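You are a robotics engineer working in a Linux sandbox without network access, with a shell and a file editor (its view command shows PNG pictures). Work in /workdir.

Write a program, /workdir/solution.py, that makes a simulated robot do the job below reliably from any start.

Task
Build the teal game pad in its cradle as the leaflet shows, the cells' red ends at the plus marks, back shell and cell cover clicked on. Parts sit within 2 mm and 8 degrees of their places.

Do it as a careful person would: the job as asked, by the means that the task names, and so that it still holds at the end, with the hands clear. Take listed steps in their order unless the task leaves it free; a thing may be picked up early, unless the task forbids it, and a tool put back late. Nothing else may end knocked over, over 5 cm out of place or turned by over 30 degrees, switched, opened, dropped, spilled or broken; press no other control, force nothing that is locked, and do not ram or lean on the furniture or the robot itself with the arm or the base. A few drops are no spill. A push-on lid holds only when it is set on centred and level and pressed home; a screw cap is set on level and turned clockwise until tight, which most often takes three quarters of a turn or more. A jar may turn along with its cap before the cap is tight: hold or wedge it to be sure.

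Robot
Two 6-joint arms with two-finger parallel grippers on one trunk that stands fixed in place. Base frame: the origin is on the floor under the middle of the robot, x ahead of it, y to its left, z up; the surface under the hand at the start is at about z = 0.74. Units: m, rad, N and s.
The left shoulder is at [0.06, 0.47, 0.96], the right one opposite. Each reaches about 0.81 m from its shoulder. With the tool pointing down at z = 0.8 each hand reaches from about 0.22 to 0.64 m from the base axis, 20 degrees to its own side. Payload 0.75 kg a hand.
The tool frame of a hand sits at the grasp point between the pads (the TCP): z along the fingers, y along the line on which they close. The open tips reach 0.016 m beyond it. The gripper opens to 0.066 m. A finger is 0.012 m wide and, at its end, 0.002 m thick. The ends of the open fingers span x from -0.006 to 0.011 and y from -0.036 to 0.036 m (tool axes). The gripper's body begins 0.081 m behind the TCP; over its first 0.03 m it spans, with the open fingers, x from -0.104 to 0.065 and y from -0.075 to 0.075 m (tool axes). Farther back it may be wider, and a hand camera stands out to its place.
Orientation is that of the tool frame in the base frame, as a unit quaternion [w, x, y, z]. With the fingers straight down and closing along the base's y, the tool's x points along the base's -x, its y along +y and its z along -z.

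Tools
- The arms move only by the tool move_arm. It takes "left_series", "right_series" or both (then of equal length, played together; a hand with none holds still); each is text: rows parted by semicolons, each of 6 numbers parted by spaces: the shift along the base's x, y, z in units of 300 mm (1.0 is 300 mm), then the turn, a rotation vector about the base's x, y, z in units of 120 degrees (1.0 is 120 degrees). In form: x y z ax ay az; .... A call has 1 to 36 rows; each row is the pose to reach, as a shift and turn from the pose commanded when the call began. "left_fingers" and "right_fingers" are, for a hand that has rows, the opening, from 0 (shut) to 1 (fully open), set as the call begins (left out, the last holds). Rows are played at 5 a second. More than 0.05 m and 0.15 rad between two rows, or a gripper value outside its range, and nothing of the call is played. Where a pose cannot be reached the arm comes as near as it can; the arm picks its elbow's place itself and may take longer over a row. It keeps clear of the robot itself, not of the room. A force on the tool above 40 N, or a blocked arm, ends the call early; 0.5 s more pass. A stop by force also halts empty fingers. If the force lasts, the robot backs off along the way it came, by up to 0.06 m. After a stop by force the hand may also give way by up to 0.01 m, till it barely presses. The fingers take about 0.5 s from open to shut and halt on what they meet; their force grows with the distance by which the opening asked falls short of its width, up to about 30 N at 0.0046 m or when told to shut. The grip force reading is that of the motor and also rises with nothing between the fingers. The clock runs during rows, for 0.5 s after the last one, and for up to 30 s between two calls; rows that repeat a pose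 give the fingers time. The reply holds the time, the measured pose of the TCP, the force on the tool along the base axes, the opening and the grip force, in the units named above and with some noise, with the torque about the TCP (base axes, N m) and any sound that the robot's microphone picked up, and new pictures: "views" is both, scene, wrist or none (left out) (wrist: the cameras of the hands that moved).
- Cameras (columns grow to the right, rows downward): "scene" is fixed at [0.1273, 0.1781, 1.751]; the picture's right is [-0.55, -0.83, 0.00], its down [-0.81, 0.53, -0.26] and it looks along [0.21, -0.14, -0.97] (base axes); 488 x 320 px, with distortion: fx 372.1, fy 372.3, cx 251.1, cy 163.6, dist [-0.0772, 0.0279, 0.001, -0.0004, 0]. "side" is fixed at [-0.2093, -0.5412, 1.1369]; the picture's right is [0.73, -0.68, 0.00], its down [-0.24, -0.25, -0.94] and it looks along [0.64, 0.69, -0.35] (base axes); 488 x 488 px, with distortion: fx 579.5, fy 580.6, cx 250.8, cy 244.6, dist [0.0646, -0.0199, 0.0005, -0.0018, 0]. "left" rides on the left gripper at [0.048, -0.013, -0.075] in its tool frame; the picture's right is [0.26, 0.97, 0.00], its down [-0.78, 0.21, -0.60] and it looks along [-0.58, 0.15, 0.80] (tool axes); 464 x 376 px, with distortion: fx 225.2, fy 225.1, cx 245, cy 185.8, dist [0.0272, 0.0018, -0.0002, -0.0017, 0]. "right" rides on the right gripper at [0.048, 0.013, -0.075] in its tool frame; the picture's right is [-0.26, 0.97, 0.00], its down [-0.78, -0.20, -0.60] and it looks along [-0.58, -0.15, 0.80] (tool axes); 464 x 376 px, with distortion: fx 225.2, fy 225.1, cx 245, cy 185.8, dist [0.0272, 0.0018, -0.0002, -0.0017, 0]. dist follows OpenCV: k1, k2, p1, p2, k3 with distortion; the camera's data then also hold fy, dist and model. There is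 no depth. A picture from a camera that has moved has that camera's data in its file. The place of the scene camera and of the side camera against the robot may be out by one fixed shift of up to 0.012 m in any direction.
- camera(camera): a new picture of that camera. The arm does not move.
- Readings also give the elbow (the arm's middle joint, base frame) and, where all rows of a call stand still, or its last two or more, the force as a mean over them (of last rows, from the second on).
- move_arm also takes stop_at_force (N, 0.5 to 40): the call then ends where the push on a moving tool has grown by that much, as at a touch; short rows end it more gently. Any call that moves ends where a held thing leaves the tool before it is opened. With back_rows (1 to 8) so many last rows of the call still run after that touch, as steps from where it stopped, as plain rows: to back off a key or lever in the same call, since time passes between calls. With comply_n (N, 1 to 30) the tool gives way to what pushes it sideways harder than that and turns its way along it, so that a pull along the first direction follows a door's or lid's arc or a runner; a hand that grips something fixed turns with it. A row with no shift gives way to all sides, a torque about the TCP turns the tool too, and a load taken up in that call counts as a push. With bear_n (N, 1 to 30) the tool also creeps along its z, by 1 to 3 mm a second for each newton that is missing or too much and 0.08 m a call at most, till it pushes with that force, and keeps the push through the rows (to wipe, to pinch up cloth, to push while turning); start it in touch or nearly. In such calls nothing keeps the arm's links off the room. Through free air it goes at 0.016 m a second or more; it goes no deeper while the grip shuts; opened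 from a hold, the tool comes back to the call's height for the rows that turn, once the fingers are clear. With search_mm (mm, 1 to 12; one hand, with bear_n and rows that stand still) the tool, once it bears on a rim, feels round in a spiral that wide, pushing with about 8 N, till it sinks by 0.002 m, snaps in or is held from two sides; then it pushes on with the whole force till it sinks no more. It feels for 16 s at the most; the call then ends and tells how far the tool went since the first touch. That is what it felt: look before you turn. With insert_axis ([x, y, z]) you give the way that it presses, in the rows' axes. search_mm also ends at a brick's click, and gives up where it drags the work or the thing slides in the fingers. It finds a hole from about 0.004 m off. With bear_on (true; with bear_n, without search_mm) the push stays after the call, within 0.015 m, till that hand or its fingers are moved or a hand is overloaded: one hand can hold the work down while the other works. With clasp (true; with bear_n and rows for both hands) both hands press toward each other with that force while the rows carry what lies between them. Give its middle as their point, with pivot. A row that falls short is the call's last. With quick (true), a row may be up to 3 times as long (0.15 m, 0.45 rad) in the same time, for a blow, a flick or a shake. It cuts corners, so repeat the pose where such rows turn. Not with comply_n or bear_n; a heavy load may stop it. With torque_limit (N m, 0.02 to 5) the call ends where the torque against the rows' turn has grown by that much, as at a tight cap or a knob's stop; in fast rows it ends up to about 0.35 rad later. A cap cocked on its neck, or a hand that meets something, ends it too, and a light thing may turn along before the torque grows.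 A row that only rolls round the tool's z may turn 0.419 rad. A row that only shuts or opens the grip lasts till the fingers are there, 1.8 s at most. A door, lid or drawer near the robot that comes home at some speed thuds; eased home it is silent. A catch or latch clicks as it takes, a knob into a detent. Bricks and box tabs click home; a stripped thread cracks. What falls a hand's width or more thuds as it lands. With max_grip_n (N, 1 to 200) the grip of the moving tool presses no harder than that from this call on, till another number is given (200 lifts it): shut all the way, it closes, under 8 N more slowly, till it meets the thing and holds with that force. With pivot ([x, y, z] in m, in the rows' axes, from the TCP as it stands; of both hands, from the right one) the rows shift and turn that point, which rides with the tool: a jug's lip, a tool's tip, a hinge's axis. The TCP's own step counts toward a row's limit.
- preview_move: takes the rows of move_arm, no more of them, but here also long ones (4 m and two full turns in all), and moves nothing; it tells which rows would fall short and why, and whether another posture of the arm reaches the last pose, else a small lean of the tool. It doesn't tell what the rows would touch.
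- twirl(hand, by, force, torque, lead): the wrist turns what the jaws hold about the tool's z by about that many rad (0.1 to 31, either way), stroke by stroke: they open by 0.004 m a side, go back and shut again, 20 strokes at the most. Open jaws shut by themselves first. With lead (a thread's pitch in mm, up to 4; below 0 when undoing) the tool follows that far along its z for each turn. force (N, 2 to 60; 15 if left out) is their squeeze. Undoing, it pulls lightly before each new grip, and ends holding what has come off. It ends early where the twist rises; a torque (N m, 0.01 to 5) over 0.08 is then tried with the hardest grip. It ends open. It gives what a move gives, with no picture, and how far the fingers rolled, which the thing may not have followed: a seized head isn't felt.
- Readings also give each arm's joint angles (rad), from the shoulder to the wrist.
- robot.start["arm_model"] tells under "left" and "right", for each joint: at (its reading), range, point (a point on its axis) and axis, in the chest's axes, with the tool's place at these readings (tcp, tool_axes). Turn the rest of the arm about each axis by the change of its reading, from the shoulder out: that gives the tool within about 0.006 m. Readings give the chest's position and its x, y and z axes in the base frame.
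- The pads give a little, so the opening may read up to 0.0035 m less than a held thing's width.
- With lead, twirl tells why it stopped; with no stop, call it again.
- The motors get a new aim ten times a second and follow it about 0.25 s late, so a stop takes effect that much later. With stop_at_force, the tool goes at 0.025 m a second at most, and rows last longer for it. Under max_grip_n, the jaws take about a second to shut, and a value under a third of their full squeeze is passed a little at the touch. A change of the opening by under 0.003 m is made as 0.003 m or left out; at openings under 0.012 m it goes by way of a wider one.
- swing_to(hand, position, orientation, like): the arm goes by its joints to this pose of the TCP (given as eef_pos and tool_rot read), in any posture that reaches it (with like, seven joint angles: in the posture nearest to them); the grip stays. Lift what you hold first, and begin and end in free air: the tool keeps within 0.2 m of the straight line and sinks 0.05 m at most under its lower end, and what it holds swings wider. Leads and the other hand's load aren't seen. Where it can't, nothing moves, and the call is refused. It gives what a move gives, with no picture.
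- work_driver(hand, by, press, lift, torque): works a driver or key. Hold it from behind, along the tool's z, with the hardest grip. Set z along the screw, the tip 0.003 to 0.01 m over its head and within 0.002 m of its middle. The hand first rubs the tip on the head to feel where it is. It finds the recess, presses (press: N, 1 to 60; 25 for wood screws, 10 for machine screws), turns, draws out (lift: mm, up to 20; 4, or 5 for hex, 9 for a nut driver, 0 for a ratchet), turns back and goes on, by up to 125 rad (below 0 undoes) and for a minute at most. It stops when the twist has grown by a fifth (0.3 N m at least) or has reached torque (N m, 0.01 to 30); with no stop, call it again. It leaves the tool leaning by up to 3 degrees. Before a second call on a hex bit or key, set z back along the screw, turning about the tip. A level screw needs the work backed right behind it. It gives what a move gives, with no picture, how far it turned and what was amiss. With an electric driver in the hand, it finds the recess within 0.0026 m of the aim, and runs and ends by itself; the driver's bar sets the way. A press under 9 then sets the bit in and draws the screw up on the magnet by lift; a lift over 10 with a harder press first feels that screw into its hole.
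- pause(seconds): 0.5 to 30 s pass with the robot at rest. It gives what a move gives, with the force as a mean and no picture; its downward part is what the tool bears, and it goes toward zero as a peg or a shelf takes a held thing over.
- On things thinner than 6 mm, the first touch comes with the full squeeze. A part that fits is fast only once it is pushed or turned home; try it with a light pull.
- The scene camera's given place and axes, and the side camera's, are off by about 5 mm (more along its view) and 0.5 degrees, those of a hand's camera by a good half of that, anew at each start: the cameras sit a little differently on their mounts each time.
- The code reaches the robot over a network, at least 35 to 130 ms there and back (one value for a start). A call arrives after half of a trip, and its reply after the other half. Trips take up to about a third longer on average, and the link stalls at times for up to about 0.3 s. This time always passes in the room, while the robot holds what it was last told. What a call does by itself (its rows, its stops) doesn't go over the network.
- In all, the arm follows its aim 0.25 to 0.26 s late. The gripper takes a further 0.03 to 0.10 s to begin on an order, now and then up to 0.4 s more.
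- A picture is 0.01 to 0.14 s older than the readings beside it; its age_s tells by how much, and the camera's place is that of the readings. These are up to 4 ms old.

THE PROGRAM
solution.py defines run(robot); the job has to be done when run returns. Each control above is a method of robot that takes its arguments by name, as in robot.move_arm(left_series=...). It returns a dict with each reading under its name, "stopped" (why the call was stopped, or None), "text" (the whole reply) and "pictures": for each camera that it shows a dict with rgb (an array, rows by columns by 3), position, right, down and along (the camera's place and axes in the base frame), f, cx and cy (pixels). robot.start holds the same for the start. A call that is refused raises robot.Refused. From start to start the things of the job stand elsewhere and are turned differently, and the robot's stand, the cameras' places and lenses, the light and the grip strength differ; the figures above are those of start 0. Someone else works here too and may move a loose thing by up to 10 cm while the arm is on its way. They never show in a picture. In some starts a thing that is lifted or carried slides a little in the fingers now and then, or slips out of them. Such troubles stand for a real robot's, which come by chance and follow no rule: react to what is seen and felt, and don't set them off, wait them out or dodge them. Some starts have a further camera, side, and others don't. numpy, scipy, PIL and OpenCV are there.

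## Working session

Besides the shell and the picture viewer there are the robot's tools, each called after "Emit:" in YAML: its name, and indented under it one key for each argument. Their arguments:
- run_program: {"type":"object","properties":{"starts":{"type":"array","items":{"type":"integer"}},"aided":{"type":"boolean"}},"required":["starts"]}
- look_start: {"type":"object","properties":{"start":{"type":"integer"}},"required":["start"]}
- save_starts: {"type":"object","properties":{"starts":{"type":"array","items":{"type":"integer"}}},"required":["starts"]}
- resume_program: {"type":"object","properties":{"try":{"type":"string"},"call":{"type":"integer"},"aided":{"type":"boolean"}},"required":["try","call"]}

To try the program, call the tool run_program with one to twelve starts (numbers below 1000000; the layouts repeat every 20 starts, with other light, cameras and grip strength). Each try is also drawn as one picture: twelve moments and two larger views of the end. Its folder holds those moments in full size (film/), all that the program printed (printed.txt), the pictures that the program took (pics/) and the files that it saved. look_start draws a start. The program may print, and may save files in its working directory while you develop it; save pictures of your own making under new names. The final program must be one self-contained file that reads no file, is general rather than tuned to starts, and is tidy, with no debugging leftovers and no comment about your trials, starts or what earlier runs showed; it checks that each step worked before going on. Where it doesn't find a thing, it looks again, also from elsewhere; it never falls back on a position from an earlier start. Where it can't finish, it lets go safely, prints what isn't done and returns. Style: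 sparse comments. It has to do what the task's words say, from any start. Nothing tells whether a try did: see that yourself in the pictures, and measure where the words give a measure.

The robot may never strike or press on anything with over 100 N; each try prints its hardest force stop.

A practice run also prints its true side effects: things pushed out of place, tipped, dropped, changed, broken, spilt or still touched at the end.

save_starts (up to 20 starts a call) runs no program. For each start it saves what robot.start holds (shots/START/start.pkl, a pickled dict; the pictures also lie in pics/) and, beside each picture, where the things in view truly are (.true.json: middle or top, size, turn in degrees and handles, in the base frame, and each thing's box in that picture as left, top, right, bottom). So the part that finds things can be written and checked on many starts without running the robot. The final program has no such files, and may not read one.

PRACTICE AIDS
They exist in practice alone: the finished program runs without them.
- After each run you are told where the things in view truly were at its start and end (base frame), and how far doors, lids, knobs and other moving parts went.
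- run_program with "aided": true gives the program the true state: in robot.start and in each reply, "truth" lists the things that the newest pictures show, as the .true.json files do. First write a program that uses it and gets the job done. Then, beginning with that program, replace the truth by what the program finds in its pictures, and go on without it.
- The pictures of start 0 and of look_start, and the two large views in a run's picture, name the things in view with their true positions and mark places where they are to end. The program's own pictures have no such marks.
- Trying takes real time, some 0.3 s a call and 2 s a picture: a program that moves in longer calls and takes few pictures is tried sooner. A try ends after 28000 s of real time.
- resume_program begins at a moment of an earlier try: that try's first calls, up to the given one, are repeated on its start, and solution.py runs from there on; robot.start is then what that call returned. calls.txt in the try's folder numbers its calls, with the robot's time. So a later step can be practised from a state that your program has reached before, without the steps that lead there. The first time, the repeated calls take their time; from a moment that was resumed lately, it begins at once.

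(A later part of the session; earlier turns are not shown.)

```bash
cd /workdir; ls; wc -l src/*.py
```

```text
build.sh
det.sh
dev
final.sh
mont.py
pics
rank.sh
runs
s1.png
s2.png
sheet.png
shots
solution.py
solution_037.py
solution_040.py
src
src_021
src_022
src_023b
src_024
src_028
src_029
src_030
src_037
src_040
start0
tmp
tr.sh
up.py
   226 src/a_geometry.py
   259 src/b_arm.py
   208 src/c_vision.py
    87 src/d_fingers.py
   205 src/e_parts.py
    46 src/f_calibration.py
   190 src/g_planning.py
   315 src/h_search.py
   703 src/i_job.py
  2239 total
```

View /workdir/sheet.png

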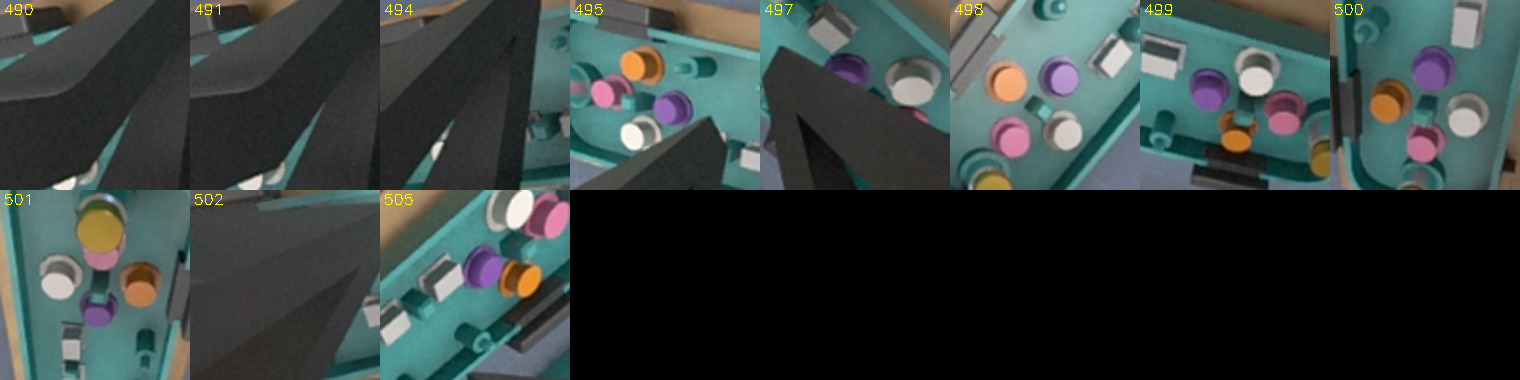

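```bash
cd /workdir; wc -c src/*.py; sed -n 1,330p src/i_job.py
```

```text
  9051 src/a_geometry.py
 12739 src/b_arm.py
 10304 src/c_vision.py
  4424 src/d_fingers.py
 11186 src/e_parts.py
  2417 src/f_calibration.py
 10195 src/g_planning.py
 16553 src/h_search.py
 37388 src/i_job.py
114257 total


# ---------------------------------------------------------------- the job

SHELL_FLOOR = TABLE + 14.6
EMPTY = 0.8
OVERVIEW = ((270, 330, -15), (420, 330, -10), (540, 330, 5), (520, 130, 10), (420, 90, -10), (270, 90, -15))
SHELL_VIEWS = ((50, 10, 0, 210), (165, 10, 15, 180), (100, 0, -20, 160), (-20, -15, -15, 160), (-85, 0, 20, 170), (-160, 20, 0, 160))
CHECK_VIEWS = ((180, 27), (0, 38), (90, 36), (-90, 36))
SURVEY = ((150, 270), (0, 270), (-150, 270), (-150, 130), (-150, 0), (150, 130), (150, 0),
          (170, -140), (170, -280), (110, -390), (0, -270), (-20, -400), (-150, -400), (-150, -270), (-150, -140), (0, -140))


def slanted(azimuth, slant):
    return spin(Z * np.radians(azimuth)) @ spin(-Y * np.radians(slant)) @ -Z


def landmark(find):
    kind, T = find.thing.kind, settled(find.thing)
    return T, looseness(kind, T, 30, 0.5, 0.2, 10), [seen for seen in find.sightings if seen.support > 0.45]


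def repose(views):
    for view in views:
        view.pose = view.arm.tool_at(view.q) @ view.arm.mount


class Insertion:
    """Steers a load into its seat by eye; where it lands on a rim, it is wiggled under a light push.

    Shifts are given outward from the arm's shoulder and across that."""

    def __init__(self, job, arm, step, seat):
        self.job, self.arm, self.step, self.seat, self.thing = job, arm, step, seat, arm.load
        outward = unit((carry(job.front.pose, seat[:3, 3]) - arm.shoulder) * (1, 1, 0))
        self.axes, self.at = np.c_[outward, np.cross(Z, outward), Z], None
        self.bias = (-0.9 if step.kind is BACK else -0.3, 0)

    def tool(self, height, shift=None, turn=(0, 0, 0)):
        shift = self.bias if shift is None else shift
        return nudged(self.job.front.pose @ self.seat, np.r_[self.axes @ (*shift, height), turn]) @ inverse(self.arm.hold)

    def hover(self, height):
        return self.tool(self.step.stroke + height)

    def look(self, radius=0.0):
        """How far the load is off its seat."""
        if not self.job.watch_load(self.arm) and radius:
            raise Setback(f'the {self.thing.kind.name} slid in the fingers')
        self.job.watch_base(self.arm, self.step.base, radius)
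        error = difference(self.thing.pose, self.job.front.pose @ self.seat)
        trace('  ' + __import__('sys')._getframe(1).f_code.co_name.upper(), self.thing.kind.name, np.r_[error[:3] @ self.axes, error[3:] * 57], self.arm.force @ self.axes)  # dev
        self.at = error[:3] @ self.axes
        return self.at

    def wiggle(self, height, count):
        kind, slack, phase = self.thing.kind, self.step.slack, np.arange(1, 33) / 32
        swell = np.sin(np.pi * phase) ** 0.6
        sways = np.c_[(-1) ** count * (1 + 0.5 * count) * np.sin(2 * np.pi * phase), (4 + count) * swell * np.sin(10 * np.pi * phase)]
        twist = 0.07 * count if kind is CROSS else min(0.05, 0.7 / kind.shape.radius) * (kind.turns != ROUND)
        turns = np.outer(twist * swell * np.sin(7 * np.pi * phase), Z)
        tools = [self.tool(max(height - drop, slack - 2), *sway) for drop, *sway in zip(1.8 + 1.7 * phase, sways, turns)]
        tools += [self.tool(max(height - drop, slack - 3), (0, 0)) for drop in (3.8, 4.4)]
        self.arm.follow(list(self.arm.joints_for(np.array(tools))), free=False, look=True)
        return self.look()

    def lower(self, height):
        self.arm.go(self.tool(height), 1, rest=2, free=False, look=True)
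        return self.look()

    def descend(self, entered, deepest):
        """Lowers the load to the deepest height, or till it stalls below the height at which it has entered."""
        step = self.step
        height, stalls = step.stroke + 1.5, 0
        for _ in range(8):
            aim = height - 4 if height > step.slack + 4.5 else step.slack - 1
            before, height = height, (self.wiggle(height, stalls) if stalls else self.lower(aim))[2]
            stalls = 0 if height < (before - 1.2 if stalls else aim + 1.4) else stalls + 1
            if height < (entered if stalls else deepest) or stalls > (0 if step.fit == 'snap' else 2) or self.aside > 3.8:
                break

    @property
    def aside(self):
        return np.hypot(*self.at[:2])

    def sink(self):
        """Tells whether the load went in."""
        step = self.step
        self.descend(0.45 * step.stroke, step.slack + 1.2)
        for _ in range(3 * (step.kind is BACK)):
            if self.aside > 1.3 or self.at[2] > step.stroke + 1:
                self.lower(max(self.at[2] - 3, 0.5))
        return self.aside < 3 and self.at[2] < (step.stroke + 3 if step.fit == 'snap' else 0.6 * step.stroke)

    def run(self):
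        arm, hides_base = self.arm, self.thing.kind is BACK
        if hides_base:
            arm.travel(shifted(self.hover(27), -50 * X), look=True)
            self.look(5)
        arm.travel(self.hover(22), look=True)
        self.look(0 if hides_base else 5)
        for attempt in range(5):
            if attempt:
                arm.relax()
                arm.go(lifted(arm.tool, 8), 2, free=False)
                arm.go(self.hover(14), 3, look=True)
                self.look(3)
            for height in (9, 5, 1.5):
                arm.go(self.hover(height), 4 if height > 5 else 1.5, look=True)
                self.look()
            if self.sink():
                return
        raise Setback(f'the {self.thing.kind.name} does not go in')


class Driving(Insertion):
    """A tight part would slide in the fingers if it were pushed onto the rim, so the push stays light till it begins to sink.

    From then on it is never lifted, as the shell would come along."""

    def shove(self, newtons):
        self.arm.go(self.tool(max(self.at[2] - 4, -1)), 1, free=False)
        self.arm.push(newtons, look=True)
        return self.look()

    def enters(self):
        landed, deep = self.at[2], self.step.stroke - 2.6
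        for stalls in range(3):
            if stalls:
                self.wiggle(self.at[2], stalls)
            if (self.aside < 1.8 or self.at[2] < deep) and self.shove(15)[2] < max(landed - 1, deep + 0.4 * stalls):
                return True
        return False

    def sink(self):
        self.descend(self.step.stroke - 0.9, self.step.stroke - 0.9)
        if self.at[2] > self.step.stroke - 0.3 or not self.enters():
            return False
        if self.shove(23)[2] > 0.2:
            self.shove(31)
        return True


class Hooking(Insertion):
    """A shoulder key dips its low corner into the notch, is drawn against the wall, then along it, then down.

    Shifts are given toward the key's low side and away from the shell."""

    def __init__(self, job, arm, step, seat):
        super().__init__(job, arm, step, seat)
        self.axes = job.front.pose[:3, :3] * (arm.sign, 1, 1)

    def hover(self, height):
        inward = 0.25 * min(height, 12) + 0.3
        return self.tool(self.step.stroke + height, (inward - 3.2, 1.5 - inward), np.radians(-1.2 * self.arm.sign) * Z)

    def slide(self, *target, sway=0.0):
        phase = np.linspace(0, 1, 25 if sway else 3 + int(np.linalg.norm(target - self.at)))[1:]
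        tools = []
        for (*shift, height), wave in zip(self.at + np.outer(phase, target - self.at), sway * np.sin(6 * np.pi * phase)):
            turn = np.radians((1.2 + 0.5 * wave) * Z + np.clip(6.5 - height, 0, 3) * self.axes[:, 1])
            tools.append(self.tool(height, np.add(shift, wave), -self.arm.sign * turn))
        self.arm.follow(self.arm.creep(tools), rest=2, free=False, look=True)
        return self.look()

    def sink(self):
        any(self.slide(-3.2, 1.5, height)[2] < 10.2 for height in (9.1, 7.9, 6.7))
        if self.at[2] > 11.8 or self.slide(-2.2, -2.3, 8.3)[1] < -1.9:
            return False
        if self.at[2] > 8.4 and not any(self.slide(-2.5, -1.3, height)[2] < 8.4 for height in (6.9, 5.5, 4.1)):
            return False
        if not any(self.slide(along, -1.4, 6.3)[0] > -1.2 for along in (1.5, 3)):
            return False
        sway = 0
        for _ in range(5):
            along, out, height = self.at
            if height < 3.1 or sway > 3 or max(abs(along), abs(out)) > 2.2:
                break
            sway += 1.5 * (self.slide(along + 0.4, out - 0.5, max(height - 5, 1 - sway / 2), sway=sway)[2] > height - 1.5)
        return self.at[2] < 4.8 and abs(self.at[1]) < 2.2


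class Job:
    def __init__(self, robot):
        self.robot = robot
        self.arms = [Arm(robot, side) for side in ('left', 'right')]
        self.busy = self.front = self.surveyed = self.mat = self.bare = self.grasp = self.width = None
        self.things, self.last_seen, self.flaws = [], {}, []

    # ------------------------------------------------------------ looking

    def use(self, arm):
        if self.busy not in (None, arm):
            self.busy.travel(self.busy.home)
        self.busy = arm

    def view_from(self, arm, T):
        self.use(arm)
        arm.travel(T, look=True, opening=FULL_GAP)
        return arm.picture

    def view_of(self, target, distance=160, ray=slanted(0, 12)):
        options = [(*viewpoint(arm, target, distance, ray), arm) for arm in self.arms]
        _, T, arm = min(options, key=lambda option: option[0] + 0.7 * (option[2] is not self.busy))
        return self.view_from(arm, T)

    def survey(self):
        """Calibrates the arms and cameras on the front shell and on the parts that it finds."""
        for arm in self.arms:
            arm.swing(arm.joints_for(arm.home))
        views = []
        for arm in self.arms[::-1]:
            own = [self.view_from(arm, aimed((x, -arm.sign * y, 925), 0, lean)) for x, y, lean in OVERVIEW]
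            arm.mount = measure_mount(own, arm.nominal_mount)
            for view in own:
                mask_fingers(view, arm.mount, view.gap)
            views += own
        repose(views)
        self.set_mat(views)
        shell = self.find_shell(views)
        for x, y in SURVEY:
            views.append(self.view_of(np.r_[self.mat + (x, y), TABLE], 190))
        balance(views, self.mat)
        self.things = [self.front, Thing(CRADLE, self.front.pose, local=np.eye(4))]
        marks = find_parts(views, self.mat, self.things, [[SQUARE, CELL, CROSS, MOTOR, KEYS['pink'], KEYS['purple']]])
        self.surveyed = levelled(calibrate(self.arms, [shell] + [landmark(find) for find in marks if find.score > 0.45])[0])
        self.move_shell(self.surveyed)
        trace('calib2', self.front.pose[:3, 3], heading(self.front.pose), [a.errors * 1000 for a in self.arms])  # dev
        repose(views)
        self.set_mat(views)
        groups = [[BACK], [BOARD, SQUARE, COVER], [NARROW, CELL, CROSS], [SHOULDER, MOTOR, MENU, *KEYS.values()]]
        for find in find_parts(views, self.mat, self.things, groups):
            find.thing.sure = find.score > 0.46
            self.things.append(find.thing)
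        dump(what='survey', mat=self.mat, front=self.front.pose, things=[(t.kind.name, t.pose) for t in self.things], arms=[(a.mount, a.errors) for a in self.arms])  # dev

    def set_mat(self, views):
        balance(views, self.arms[0].mat)
        self.mat, self.bare = find_mat(views)
        for arm in self.arms:
            arm.mat = self.mat

    def find_shell(self, views):
        """Looks at the front shell from all round with both hands and returns it as a landmark."""
        area = np.linalg.norm(BENCH - self.mat, axis=2) < 65
        spots = likely_spots(views, FRONT, [lifted(np.eye(4), SHELL_FLOOR - TABLE)], TABLE, area, 1)
        if not spots:
            raise Setback('the front shell is not on the mat')
        T = expected = turned(Z, -90, spots[0][0][:3, 3])
        trace('mat', self.mat, 'shell', T[:3, 3])  # dev
        prior, seen = doubt(30, 0.5, 0.1, 5), []
        for arm in self.arms:
            outward = np.degrees(np.arctan2(*(T[:3, 3] - arm.shoulder)[1::-1]))
            for roll, lean, side, distance in SHELL_VIEWS * 2:
                count = sum(s.picture.arm is arm for s in seen)
                if count == len(SHELL_VIEWS):
                    break
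                ray = spin(Z * np.radians(outward)) @ spin(X * np.radians(side)) @ slanted(0, lean + 15)
                view = self.view_from(arm, viewpoint(arm, T[:3, 3], distance, ray, outward + roll)[1])
                views.append(view)
                guesses = [lifted(T, rise) @ turned(Z, yaw) for yaw in ((-9, -6, -3, 0, 3, 6, 9) if count < 3 else (0,))
                           for rise in ((-10, 0, 10) if count < 1 else (0,))]
                start = max((sweep(view, FRONT.shape, U, 40 if count < 2 else 12) for U in guesses), key=lambda item: item[0])[1]
                sighting = fit(view, FRONT.shape, start, doubt(30, 30, 10, 10), (6, 4, 3, 2, 1.5, 1, 0.8, 0.8))
                trace('shell', arm.side, sighting.support, sighting.count)  # dev
                if sighting.support > 0.45 and sighting.count > 150:
                    seen.append(sighting)
                    T, = calibrate(self.arms, [(expected, prior, seen)])
            if count < 3:
                raise Setback('the front shell cannot be made out')
        repose(views)
        self.front = Thing(FRONT, T, local=np.eye(4))
        trace('calib', T[:3, 3], heading(T), [a.errors * 1000 for a in self.arms])  # dev
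        return expected, prior, seen

    def move_shell(self, T):
        for thing in self.things:
            if thing.local is not None:
                thing.pose = T @ thing.local

    def in_shell(self, point):
        return (abs(carry(inverse(self.front.pose), point)[:2]) < (95, 45)).all()

    def sight(self, picture, thing, prior, radius=0.0, mean=None):
        others = screens(self.things, thing)
        start = sweep(picture, thing.kind.shape, thing.pose, radius, others)[1] if radius else thing.pose
        seen = fit(picture, thing.kind.shape, start, prior, (3, 2, 1.5, 1, 0.8, 0.8), others, thing.pose if mean is None else mean)
        shown(seen, thing)  # dev
        return seen

    def watch_base(self, arm, kind, radius=0.0):
        """Finds the shell anew; the cradle and the surveyed place keep the fit from settling on wrong edges."""
        base = next(thing for thing in self.things if thing.kind is kind and thing.local is not None)
        picture, others, usual = arm.picture, screens(self.things, base), self.surveyed @ base.local
        whole, prior = CRADLED if kind is FRONT else kind.shape, doubt(3, 2, 0.3, 1) if radius else doubt(0.7, 0.5, 0.2, 0.3)

        def fitted(shape, start, *spreads):
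            return fit(picture, shape, start, prior, spreads, others, levelled(start))

        def apart(seen, T):
            return np.linalg.norm(difference(seen.pose, T)[:3])

        def worth(seen):
            return seen.support - 0.025 * max(apart(seen, usual) - 1, 0)

        seen = fitted(kind.shape, base.pose, 3, 2, 1.5, 1, 0.8, 0.8)
        if radius or worth(seen) < 0.66:
            starts = base.pose, usual, sweep(picture, whole, usual, radius + 4, others)[1]
            rough = max((fitted(whole, start, 3, 2, 1.5, 1) for start in starts), key=worth)
            fine = fitted(kind.shape, rough.pose, 1.5, 1, 0.8, 0.8)
            if apart(seen, fine.pose) > 2.5 or worth(fine) > worth(seen):
                seen = fine
        shown(seen, base)  # dev
        trace('   base', seen.support, seen.support, seen.count, difference(seen.pose, usual) * [1, 1, 1, 57, 57, 57])  # dev
        if worth(seen) > 0.33 and seen.count > 40:
            self.move_shell(seen.pose @ inverse(base.local))
        elif radius:
            self.move_shell(self.surveyed)

    def watch_load(self, arm, loose=0.5):
        """Finds how the load sits between the fingers; tells whether that is still about as it was taken."""
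        thing, axes, expected = arm.load, both(arm.tool[:3, :3]), arm.tool @ arm.hold
        if arm.gap < EMPTY:
            raise Setback(f'the {thing.kind.name} left the fingers')

        def sight(turn, slack, twist, radius):
            thing.pose = arm.tool @ turned(Y, turn, TIP) @ pose(-TIP) @ arm.hold
            prior = axes @ np.diag(np.r_[slack, 0.5, slack, np.radians([0.6, twist, 0.6])] ** -2.0) @ axes.T
            ray = np.r_[unit(thing.middle - arm.picture.pose[:3, 3]), 0, 0, 0]
            prior += looseness(thing.kind, thing.pose, 99, 99, 99, 99) + 40 * np.outer(ray, ray)
```

```bash
cd /workdir; sed -n 331,703p src/i_job.py
```

```text
            return self.sight(arm.picture, thing, prior, radius)

        def slide(hold, grasp):
            return np.linalg.norm(difference(inverse(hold) @ pose(TIP), grasp @ pose(TIP)).reshape(2, 3), axis=1)

        def worth(seen):
            return seen.evidence - slide(inverse(arm.tool) @ seen.pose, inverse(arm.hold)) @ (0.4, 9)

        seen = sight(0, loose, 1, 0)
        if seen.support < 0.45:
            wide = max(sight(0, 3, 1.5, 4), sight(0, 4, 1.5, 13), *(sight(turn, 4, 5, 13) for turn in (-12, 12, -25, 25)), key=worth)
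            if worth(wide) > 1.15 * seen.evidence + 6 and wide.support > seen.support + 0.04:
                seen = wide
        trace('   held', seen.support, seen.count, axes.T @ difference(seen.pose, expected) * [1, 1, 1, 57, 57, 57])  # dev
        thing.pose = seen.pose if seen.support > thing.kind.clarity else expected
        arm.hold = inverse(arm.tool) @ thing.pose
        return seen.support > 0.24 and arm.holds(self.width) and (slide(arm.hold, self.grasp) < (3.5, 0.15)).all()

    def read_turn(self, thing):
        """The cross key shows its turn only by the square post on its back."""
        moment = 0
        for azimuth in (0, 120, 240):
            view = self.view_of(thing.middle, 125, slanted(azimuth, 13))
            seen = self.sight(view, thing, looseness(CROSS, thing.pose, 8, 0.5, 0.5, 1), 10)
            if seen.support > CROSS.clarity:
                thing.pose = seen.pose
                moment += squareness(view, seen.pose @ pose(16 * Z))
        trace('   turn', np.degrees(np.angle(moment)) / 4, abs(moment))  # dev
        thing.pose = thing.pose @ turned(Z, np.degrees(np.angle(moment)) / 4)
        if thing.pose[2, 3] < TABLE + 2.5:
            thing.pose = settled(thing)

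    def forget(self, thing):
        self.things.remove(thing)
        self.last_seen[thing.kind] = thing.middle

    def seek(self, kind, tries):
        """Looks for a part close to where it was last, then round about, then over the whole bench."""
        last, turn = self.last_seen.pop(kind, None), CHANCE.uniform(0, 360)
        near = np.r_[self.mat if last is None else last[:2], TABLE]
        rounds = [(60, [(near, 150, slanted(turn + azimuth, 22)) for azimuth in (0, 120, 240)]),
                  (170, [(near + spin(Z * np.radians(turn + 60 * k)) @ X * 85, 170, slanted(turn, 12)) for k in range(6)]),
                  (999, [(np.r_[self.mat + at + CHANCE.uniform(-30, 30, 2), TABLE], 180, slanted(turn, 12)) for at in SURVEY])]
        rivals, views = (MENU, KEYS['white']) if kind in (MENU, KEYS['white']) else (kind,), []
        for radius, looks in rounds[2 * (last is None):]:
            for target, *look in looks:
                views.append(self.view_of(np.maximum(target, (TRUNK + 30, -999, 0)), *look))
                if self.in_shell(target):
                    views[-1].pose = self.surveyed @ self.locate(views[-1], FRONT)[1]
            self.move_shell(self.surveyed)
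            balance(views, self.mat)
            area = search_area(self.mat, [thing for thing in self.things if thing.local is None])
            area *= np.linalg.norm(BENCH - near[:2], axis=2) < radius
            finds = [find for rival in rivals for anyhow in (False, True) for find in search(views, rival, self.things, area, anyhow)]
            finds = [find for find in assign(finds, self.things, needed) if find.thing.kind is kind]
            trace('seek', kind.name, radius, *[f'{f.score:.2f}@{f.thing.middle.round()} up{f.thing.pose[2, 2]:.2f}' for f in finds[:3]])  # dev
            if finds and finds[0].score > max({60: 0.43, 170: 0.46, 999: 0.3}[radius] - 0.015 * tries, 0.27):
                finds[0].thing.sure = radius < 999 or finds[0].score > 0.5
                self.things.append(finds[0].thing)
                return finds[0].thing
        raise Setback(f'no {kind.name} is to be seen')

    def free_spots(self, thing):
        """Spots of bare mat with room for the thing and the fingers, each nearest to a handy place."""
        taken = cv2.blur(self.bare, (5, 5)) < 0.35
        taken |= (abs(BENCH - self.mat) > MAT / 2).any(2)
        for other in self.things:
            if other is not thing:
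                taken |= footprint(other, 0)
        room = PITCH * cv2.distanceTransform((~taken).astype(np.uint8), cv2.DIST_L2, 5)
        spots = BENCH[room >= min(thing.kind.shape.radius + 18, 0.9 * room.max())]
        return [spots[np.linalg.norm(spots - handy, axis=1).argmin()] for handy in ((310, 0), (350, 150), (350, -150), (450, 260), (450, -260))]

    # ------------------------------------------------------------ handling

    def room(self, thing, tool, width):
        """The opening for which the fingers have room beside the thing."""
        return width + Relief([other for other in self.things if other is not thing], thing.middle).stroke(tool, width)

    def pick(self, plan):
        arm, thing, kind = plan.arm, plan.thing, plan.thing.kind
        self.use(arm)
        known = thing.pose = plan.pick @ inverse(plan.grasp)
        thing.local = None
        prior = looseness(kind, known, 8, *((2, 3) if kind is BOARD else (0.5, 0.5)), 8)
        top = carry(known, kind.shape.corners)[:, 2].max() - carry(plan.pick, TIP)[2]

        def look(radius):
            seen = self.sight(arm.picture, thing, prior, radius, known)
            trace('   see', seen.support, seen.count, difference(seen.pose, thing.pose) * [1, 1, 1, 57, 57, 57])  # dev
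            if seen.support > kind.clarity and seen.count > 25:
                thing.pose = seen.pose
            elif radius > 2:
                self.forget(thing)
                raise Setback(f'the {kind.name} is not where it was')
            return both(arm.tool[:3, :3]).T @ difference(thing.pose @ plan.grasp, arm.tool)

        opening = plan.width + 5 if kind is CROSS else self.room(thing, plan.pick, plan.width)
        arm.travel(lifted(plan.pick, top + 28), look=True, opening=opening + 3, max_grip_n=kind.squeeze)
        look(10)
        if (np.linalg.norm(difference(thing.pose, known).reshape(2, 3), axis=1) > (7, 0.17)).any():
            return False
        for attempt in range(4):
            if attempt:
                arm.go(lifted(arm.tool, top + 14), 3, look=True)
                look(2)
            for height in (top + 8, top + 2.5, 0):
                arm.go(lifted(thing.pose @ plan.grasp, height), 4 if height > top + 5 else 1.5, free=height > 0, look=True, opening=opening)
                miss = look(2 * (height > top + 5))
            if (abs(miss[:3]) < np.array([1.2 + kind.shape.radius / 40, 2, 1.1]) * (1 + attempt / 4)).all():
                break
            trace('   miss', miss)  # dev
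        with contextlib.suppress(Setback):
            arm.stay(6, opening=0)
        trace('   gap', arm.gap, plan.width, arm.reply[arm.side + '_grasp_force'], 'miss', miss * [1, 1, 1, 57, 57, 57])  # dev
        width = plan.width if plan.seats else min(kind.grasps[1], key=lambda width: abs(width - 1.3 - arm.gap))
        if arm.astray or not arm.holds(width) or abs(miss[2]) > 3:
            self.forget(thing)
            self.let_go(arm, max(arm.gap + 6, opening))
            raise Setback(f'the grip on the {kind.name} failed')
        arm.load, arm.hold = thing, nudged(inverse(plan.grasp), miss * (1, 0, 1, 0, 1, 0))
        self.grasp, self.width = plan.grasp, width
        if kind not in (BOARD, SQUARE, NARROW):
            self.bare[footprint(thing, 12)] = 1
        arm.go(lifted(arm.tool, 20), 6, look=True)
        self.watch_load(arm, 1)
        return True

    def let_go(self, arm, opening):
        arm.relax()
        arm.stay(4, opening=opening)
        if arm.gap < arm.opening - 1:
            trace('   blocked', arm.gap, arm.opening)  # dev
            arm.stay(3, opening=min(arm.opening - 3, arm.gap - 1))
        arm.load = None
        arm.go(lifted(arm.tool, 30), 5, free=False, look=True)

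    def put_down(self, arm, goal):
        thing = arm.load
        arm.travel(lifted(goal @ inverse(arm.hold), 15), look=True)
        self.watch_load(arm)
        arm.go(lifted(goal @ inverse(arm.hold), 5), 2.5)
        arm.go(lifted(goal @ inverse(arm.hold), -1), 1.5, rest=2, free=False)
        thing.pose = shifted(goal, (arm.tool @ arm.hold - goal)[:3, 3] * (1, 1, 0))
        self.let_go(arm, self.room(thing, arm.tool, max(self.width, arm.gap)))

    def set_aside(self, arm):
        kind, spots = arm.load.kind, self.free_spots(arm.load)
        rests = np.vstack([rest @ kind.symmetries[:1 if rest[2, 2] > 0.99 else None] for rest in kind.rests])
        goals = np.vstack([turned(Z, yaw, (*spot, TABLE)) @ rests for spot in spots for yaw in range(0, 360, 15)])
        tools = goals @ inverse(arm.hold)
        cost = np.minimum(strain(arm, tools) + strain(arm, lifted(tools, 65)), 99) + 10 * tools[:, 2, 2]
        cost += np.tile([kind.tumble(rest) / 12 for rest in rests], len(goals) // len(rests))
        cost += 200 * (carry_all(tools, HAND_CORNERS)[..., 2].min(1) < TABLE - 2)
        for share in np.array_split(np.arange(len(goals)), len(spots)):
            cost[share] += Relief([thing for thing in self.things if thing is not arm.load], goals[share[0], :3, 3]).clash(kind.shape, goals[share])
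        self.put_down(arm, goals[cost.argmin()])

    def press(self, thing, newtons, whim):
        """Presses straight down on the middle of a part with the fingertips."""
        kind, anyhow = thing.kind, range(0, 360, 15)
        top = np.r_[thing.middle[:2], carry(thing.pose, kind.shape.corners)[:, 2].max() + 2.5]
        yaws, opening = {BACK: ((90, 270), FULL_GAP), CELL: ((0, 180), 4), COVER: (anyhow, 28), SQUARE: (anyhow, 16),
                         NARROW: ((90, 270), 16), SHOULDER: ((90, 270), 4)}.get(kind, (anyhow, 3))
        tools = np.array([aimed(top, heading(self.front.pose) + yaw, lean) @ turned(X, side) @ pose(-TIP)
                          for yaw in yaws for lean in range(-40, 41, 4) for side in ((-20, -10, 0, 10, 20) if opening < 5 else (0,))])
        costs = np.array([strain(arm, lifted(tools, -20)) + strain(arm, lifted(tools, 40)) + 30 * tools[:, 2, 2]
                          + (arm is not self.busy) for arm in self.arms])
        which, k = np.unravel_index((costs + whim * CHANCE.random(costs.shape)).argmin(), costs.shape)
        arm, local = self.arms[which], inverse(self.front.pose) @ tools[k]
        dip = top[2] - carry(tools[k], on_fingers(finger_section(TIP[2]), opening))[..., 2].min()
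        self.use(arm)
        arm.travel(lifted(tools[k], dip + 25), look=True, opening=opening)
        self.watch_base(arm, {CELL: BOARD, BACK: BACK, COVER: BACK}.get(kind, FRONT), 4)
        for height in (10, 4, -1.5):
            arm.go(lifted(self.front.pose @ local, height + dip * (kind is not CELL)), 1.5 + height / 4 * (height > 0), free=height > 0)
        trace(' PRESS', kind.name, arm.side, angle(tools[k][:3, 2], -Z), dip)  # dev
        with contextlib.suppress(Setback):
            arm.push(newtons)
        arm.travel(lifted(tools[k], dip + 30), look=True)

    def locate(self, view, base):
        """The view with its camera's pose in the shell's frame, as the base in the picture tells it."""
        self.watch_base(view.arm, base, 4)
        return view, inverse(self.front.pose) @ view.pose

    def misfit(self, thing, step, cameras):
        """Measures a part in the views; tells how far it is off its pose, in units of what may pass."""
        kind, others = thing.kind, screens(self.things, thing)
        for view, camera in cameras.items():
            view.pose = self.front.pose @ camera
        balance(list(cameras), self.mat)
        views = list(cameras) if len(cameras) <= 5 else ranked(list(cameras), thing.middle, kind.shape.radius, others)[:5]
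        find = max((examine(views, kind, lifted(thing.pose, rise * step.stroke), others, 3, 5) for rise in (0, 0.5, 1)), key=lambda find: find.score)
        if kind in SMALL_KEYS:
            upside_down = examine(views, kind, lifted(end_for_end(thing), -1.5), others, 3, 5)
            if upside_down.score * upside_down.evidence > 1.33 * find.score * find.evidence:
                find = upside_down
        error = both(self.front.pose[:3, :3]).T @ difference(*(T @ pose(kind.shape.middle) for T in (find.thing.pose, thing.pose)))
        trace(' CHECK', kind.name, find.score, error * [1, 1, 1, 57, 57, 57], [round(float(s.support), 2) for s in find.sightings])  # dev
        dump(what='check', kind=kind.name, error=error, score=find.score, cameras=list(cameras.values()))  # dev
        if step.fit == 'tight' and error[2] < 0:
            error[2] /= 2
        return find, error / step.margins

    def inspect(self, thing, step, seat):
        """Looks at a part in its seat from several sides and returns its misfit."""
        thing.pose, thing.local, thing.sure = self.front.pose @ seat, seat, False
        cameras = dict([self.locate(self.busy.picture, step.base)])
        for pair in (CHECK_VIEWS[:2], CHECK_VIEWS[2:]):
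            cameras.update(self.locate(self.view_of(thing.middle, 125, slanted(*look)), step.base) for look in pair)
            find, error = self.misfit(thing, step, cameras)
            if find.score > 0.5 and (np.delete(abs(error), [2] * (step.fit == 'snap')) < 0.75).all():
                break
        if find.score < thing.least:
            self.forget(thing)
            raise Setback(f'the {thing.kind.name} is not in its seat')
        thing.pose, thing.local, thing.sure = find.thing.pose, inverse(self.front.pose) @ find.thing.pose, True
        return error

    def review(self, kinds):
        """Makes sure that the seated parts of these kinds are still in place, before another one hides them."""
        trace('REVIEW')  # dev
        cameras = dict(self.locate(self.view_of(carry(self.front.pose, (x, 5, 0)), 135, slanted(*look)), FRONT)
                       for x in (-45, 45) for look in CHECK_VIEWS)
        for thing in [thing for thing in self.things if thing.step and thing.kind in kinds]:
            find, error = self.misfit(thing, thing.step, cameras)
            if find.score < thing.least or (abs(error) > 1.15).any():
                step, thing.step = thing.step, None
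                self.view_of(thing.middle, 125)
                self.secure(thing, step, thing.local, self.snaps)

    def secure(self, thing, step, seat, snaps):
        """Checks the part in its seat, and presses it home where it lies true but high, or has not clicked."""
        presses, leeway, proud, askew = {'loose': (1, 0.3, -1, 1.4), 'tight': (3, 0.3, 0, 2.2), 'snap': (3, 0, 2.5, 1.4)}[step.fit]
        for attempt in range(presses + 1):
            if step.fit == 'snap' and self.snaps > snaps:
                break
            error = self.inspect(thing, step, seat)
            if (abs(error) < 1 + leeway * attempt).all() and (step.fit != 'snap' or attempt == presses):
                break
            entered = (error * step.margins)[2] < step.stroke + proud and abs(np.delete(error, 2)).max() < askew
            if entered and attempt < presses and thing.kind is not BOARD:
                self.press(thing, 11 if step.fit == 'loose' else 35, 3 * attempt)
            elif entered and step.fit == 'tight':
                self.flaws.append(f'{thing.kind.name} fully home')
            else:
                raise Setback(f'the {thing.kind.name} does not sit right')
        thing.step, thing.local = step, seat
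        self.move_shell(self.front.pose)

    @property
    def snaps(self):
        return sum(arm.snaps for arm in self.arms)

    def place(self, plan, step):
        arm, thing, snaps = plan.arm, plan.thing, self.snaps
        goal = lifted(inverse(self.front.pose) @ plan.put @ inverse(plan.grasp), -step.slack)
        {SHOULDER: Hooking, MOTOR: Driving}.get(thing.kind, Insertion)(self, arm, step, goal).run()
        self.let_go(arm, plan.width + 4 if thing.kind is SQUARE else self.room(thing, arm.tool, plan.width))
        self.secure(thing, step, step.nearest_seat(goal), snaps)

    def plan(self, thing, step, detour, whim):
        goals = np.array([step.goals(self.front.pose, arm) for arm in self.arms])
        return plan_transfer(self.arms, self.things, thing, goals, self.free_spots(thing), detour, whim)

    def relay(self, plan):
        fallen = plan.thing.kind.tumble(plan.pick @ inverse(plan.grasp)) > FALLEN
        self.put_down(plan.arm, plan.put @ inverse(plan.grasp))
        if fallen:
            self.forget(plan.thing)

    def clear_away(self, things):
        """Moves the first of these loose things that can be moved to a free spot."""
        for thing in things:
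            plan = self.plan(thing, next(step for step in STEPS if step.kind is thing.kind), -99, 0.5)
            told(plan)  # dev
            if np.isfinite(plan.cost) and not plan.seats:
                if self.pick(plan):
                    self.relay(plan)
                return

    def fetch(self, step, tries):
        """Looks for a part that is missing; it may lie in its seat, or under the board."""
        try:
            thing = self.seek(step.kind, tries)
        except Setback:
            self.clear_away([thing for thing in self.things if thing.kind is BOARD and not thing.step and thing.middle[2] > TABLE + 10])
            raise
        seat = step.nearest_seat(inverse(self.front.pose) @ thing.pose)
        if (abs(difference(self.front.pose @ seat, thing.pose)) < (3, 3, step.stroke + 3, 0.3, 0.3, 0.3)).all():
            thing.least = 0.3
            self.secure(thing, step, seat, self.snaps)

    def advance(self, step, tries, setbacks):
        """Takes a part one leg nearer to its seat."""
        loose = [thing for thing in self.things if thing.kind is step.kind and not thing.step]
        if not loose or step.kind in self.last_seen:
            return self.fetch(step, tries)
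        loose = [thing for thing in loose if self.in_shell(thing.middle)] or loose
        if step.kind is CROSS and loose[0].sure and loose[0].pose[2, 2] > 0.9:
            self.read_turn(loose[0])
        plan = min((self.plan(thing, step, 3 + setbacks, 0.5 * setbacks) for thing in loose), key=lambda plan: plan.cost + 3 * (not plan.thing.sure))
        told(plan)  # dev
        if not plan.thing.sure:
            self.forget(plan.thing)
        elif not np.isfinite(plan.cost):
            self.clear_away(obstacles(self.arms, self.things, plan.thing))
            self.forget(plan.thing)
            raise Setback(f'the {step.kind.name} cannot be reached')
        elif self.pick(plan):
            self.place(plan, step) if plan.seats else self.relay(plan)

    def recover(self):
        """Leaves the working hand empty, with its load put down or noted as lost."""
        arm = self.busy
        arm.stay(6)
        if arm.gap > EMPTY and not arm.opening:
            self.set_aside(arm)
        else:
            arm.load.pose = arm.tool @ arm.hold
            self.forget(arm.load)
            self.let_go(arm, self.width + 4)

    def open_steps(self):
        return [step for step in STEPS if not any(thing.step is step for thing in self.things)]

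    def build(self):
        tries, setbacks, reviewed = dict.fromkeys(STEPS, 0), dict.fromkeys(STEPS, 0), set()
        while self.open_steps() and tries[step := self.open_steps()[0]] < 18:
            checkpoint(self)  # dev
            try:
                if self.busy.load:
                    self.recover()
                if step.hides and step not in reviewed:
                    self.review(step.hides)
                    reviewed.add(step)
                self.advance(step, tries[step], setbacks[step])
            except (Setback, self.robot.Refused) as setback:
                print(f'{step.kind.name}: {setback}')
                trace('SETBACK', setback)  # dev
                setbacks[step] += 1
                if setbacks[step] > 8: break  # dev
            tries[step] += 1

    def finish(self):
        """Lets go and takes the hands clear."""
        for arm in sorted(self.arms, key=lambda arm: arm is not self.busy):
            for _ in range(3):
                with contextlib.suppress(Setback, self.robot.Refused):
                    if arm.load:
                        self.recover()
                    arm.travel(arm.home)
                    break


def run(robot):
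    robot = Recorder(robot)  # dev
    job = Job(robot)
    if restore(job): job.survey = lambda: 0  # dev
    skip_steps()  # dev
    for _ in range(3):
        try:
            job.survey()
        except (Setback, robot.Refused) as setback:
            print(f'survey: {setback}')
        else:
            job.build()
            break
    job.finish()
    left = [step.kind.name for step in job.open_steps()] + job.flaws
    print('Not done: ' + ', '.join(left) if left else 'The game pad is built.')
    print('real', round(time.time() - _T0), 'cpu', round(time.process_time()), 'sim', job.busy.reply['clock'], 'MB', __import__('resource').getrusage(0).ru_maxrss // 1024)  # dev
```

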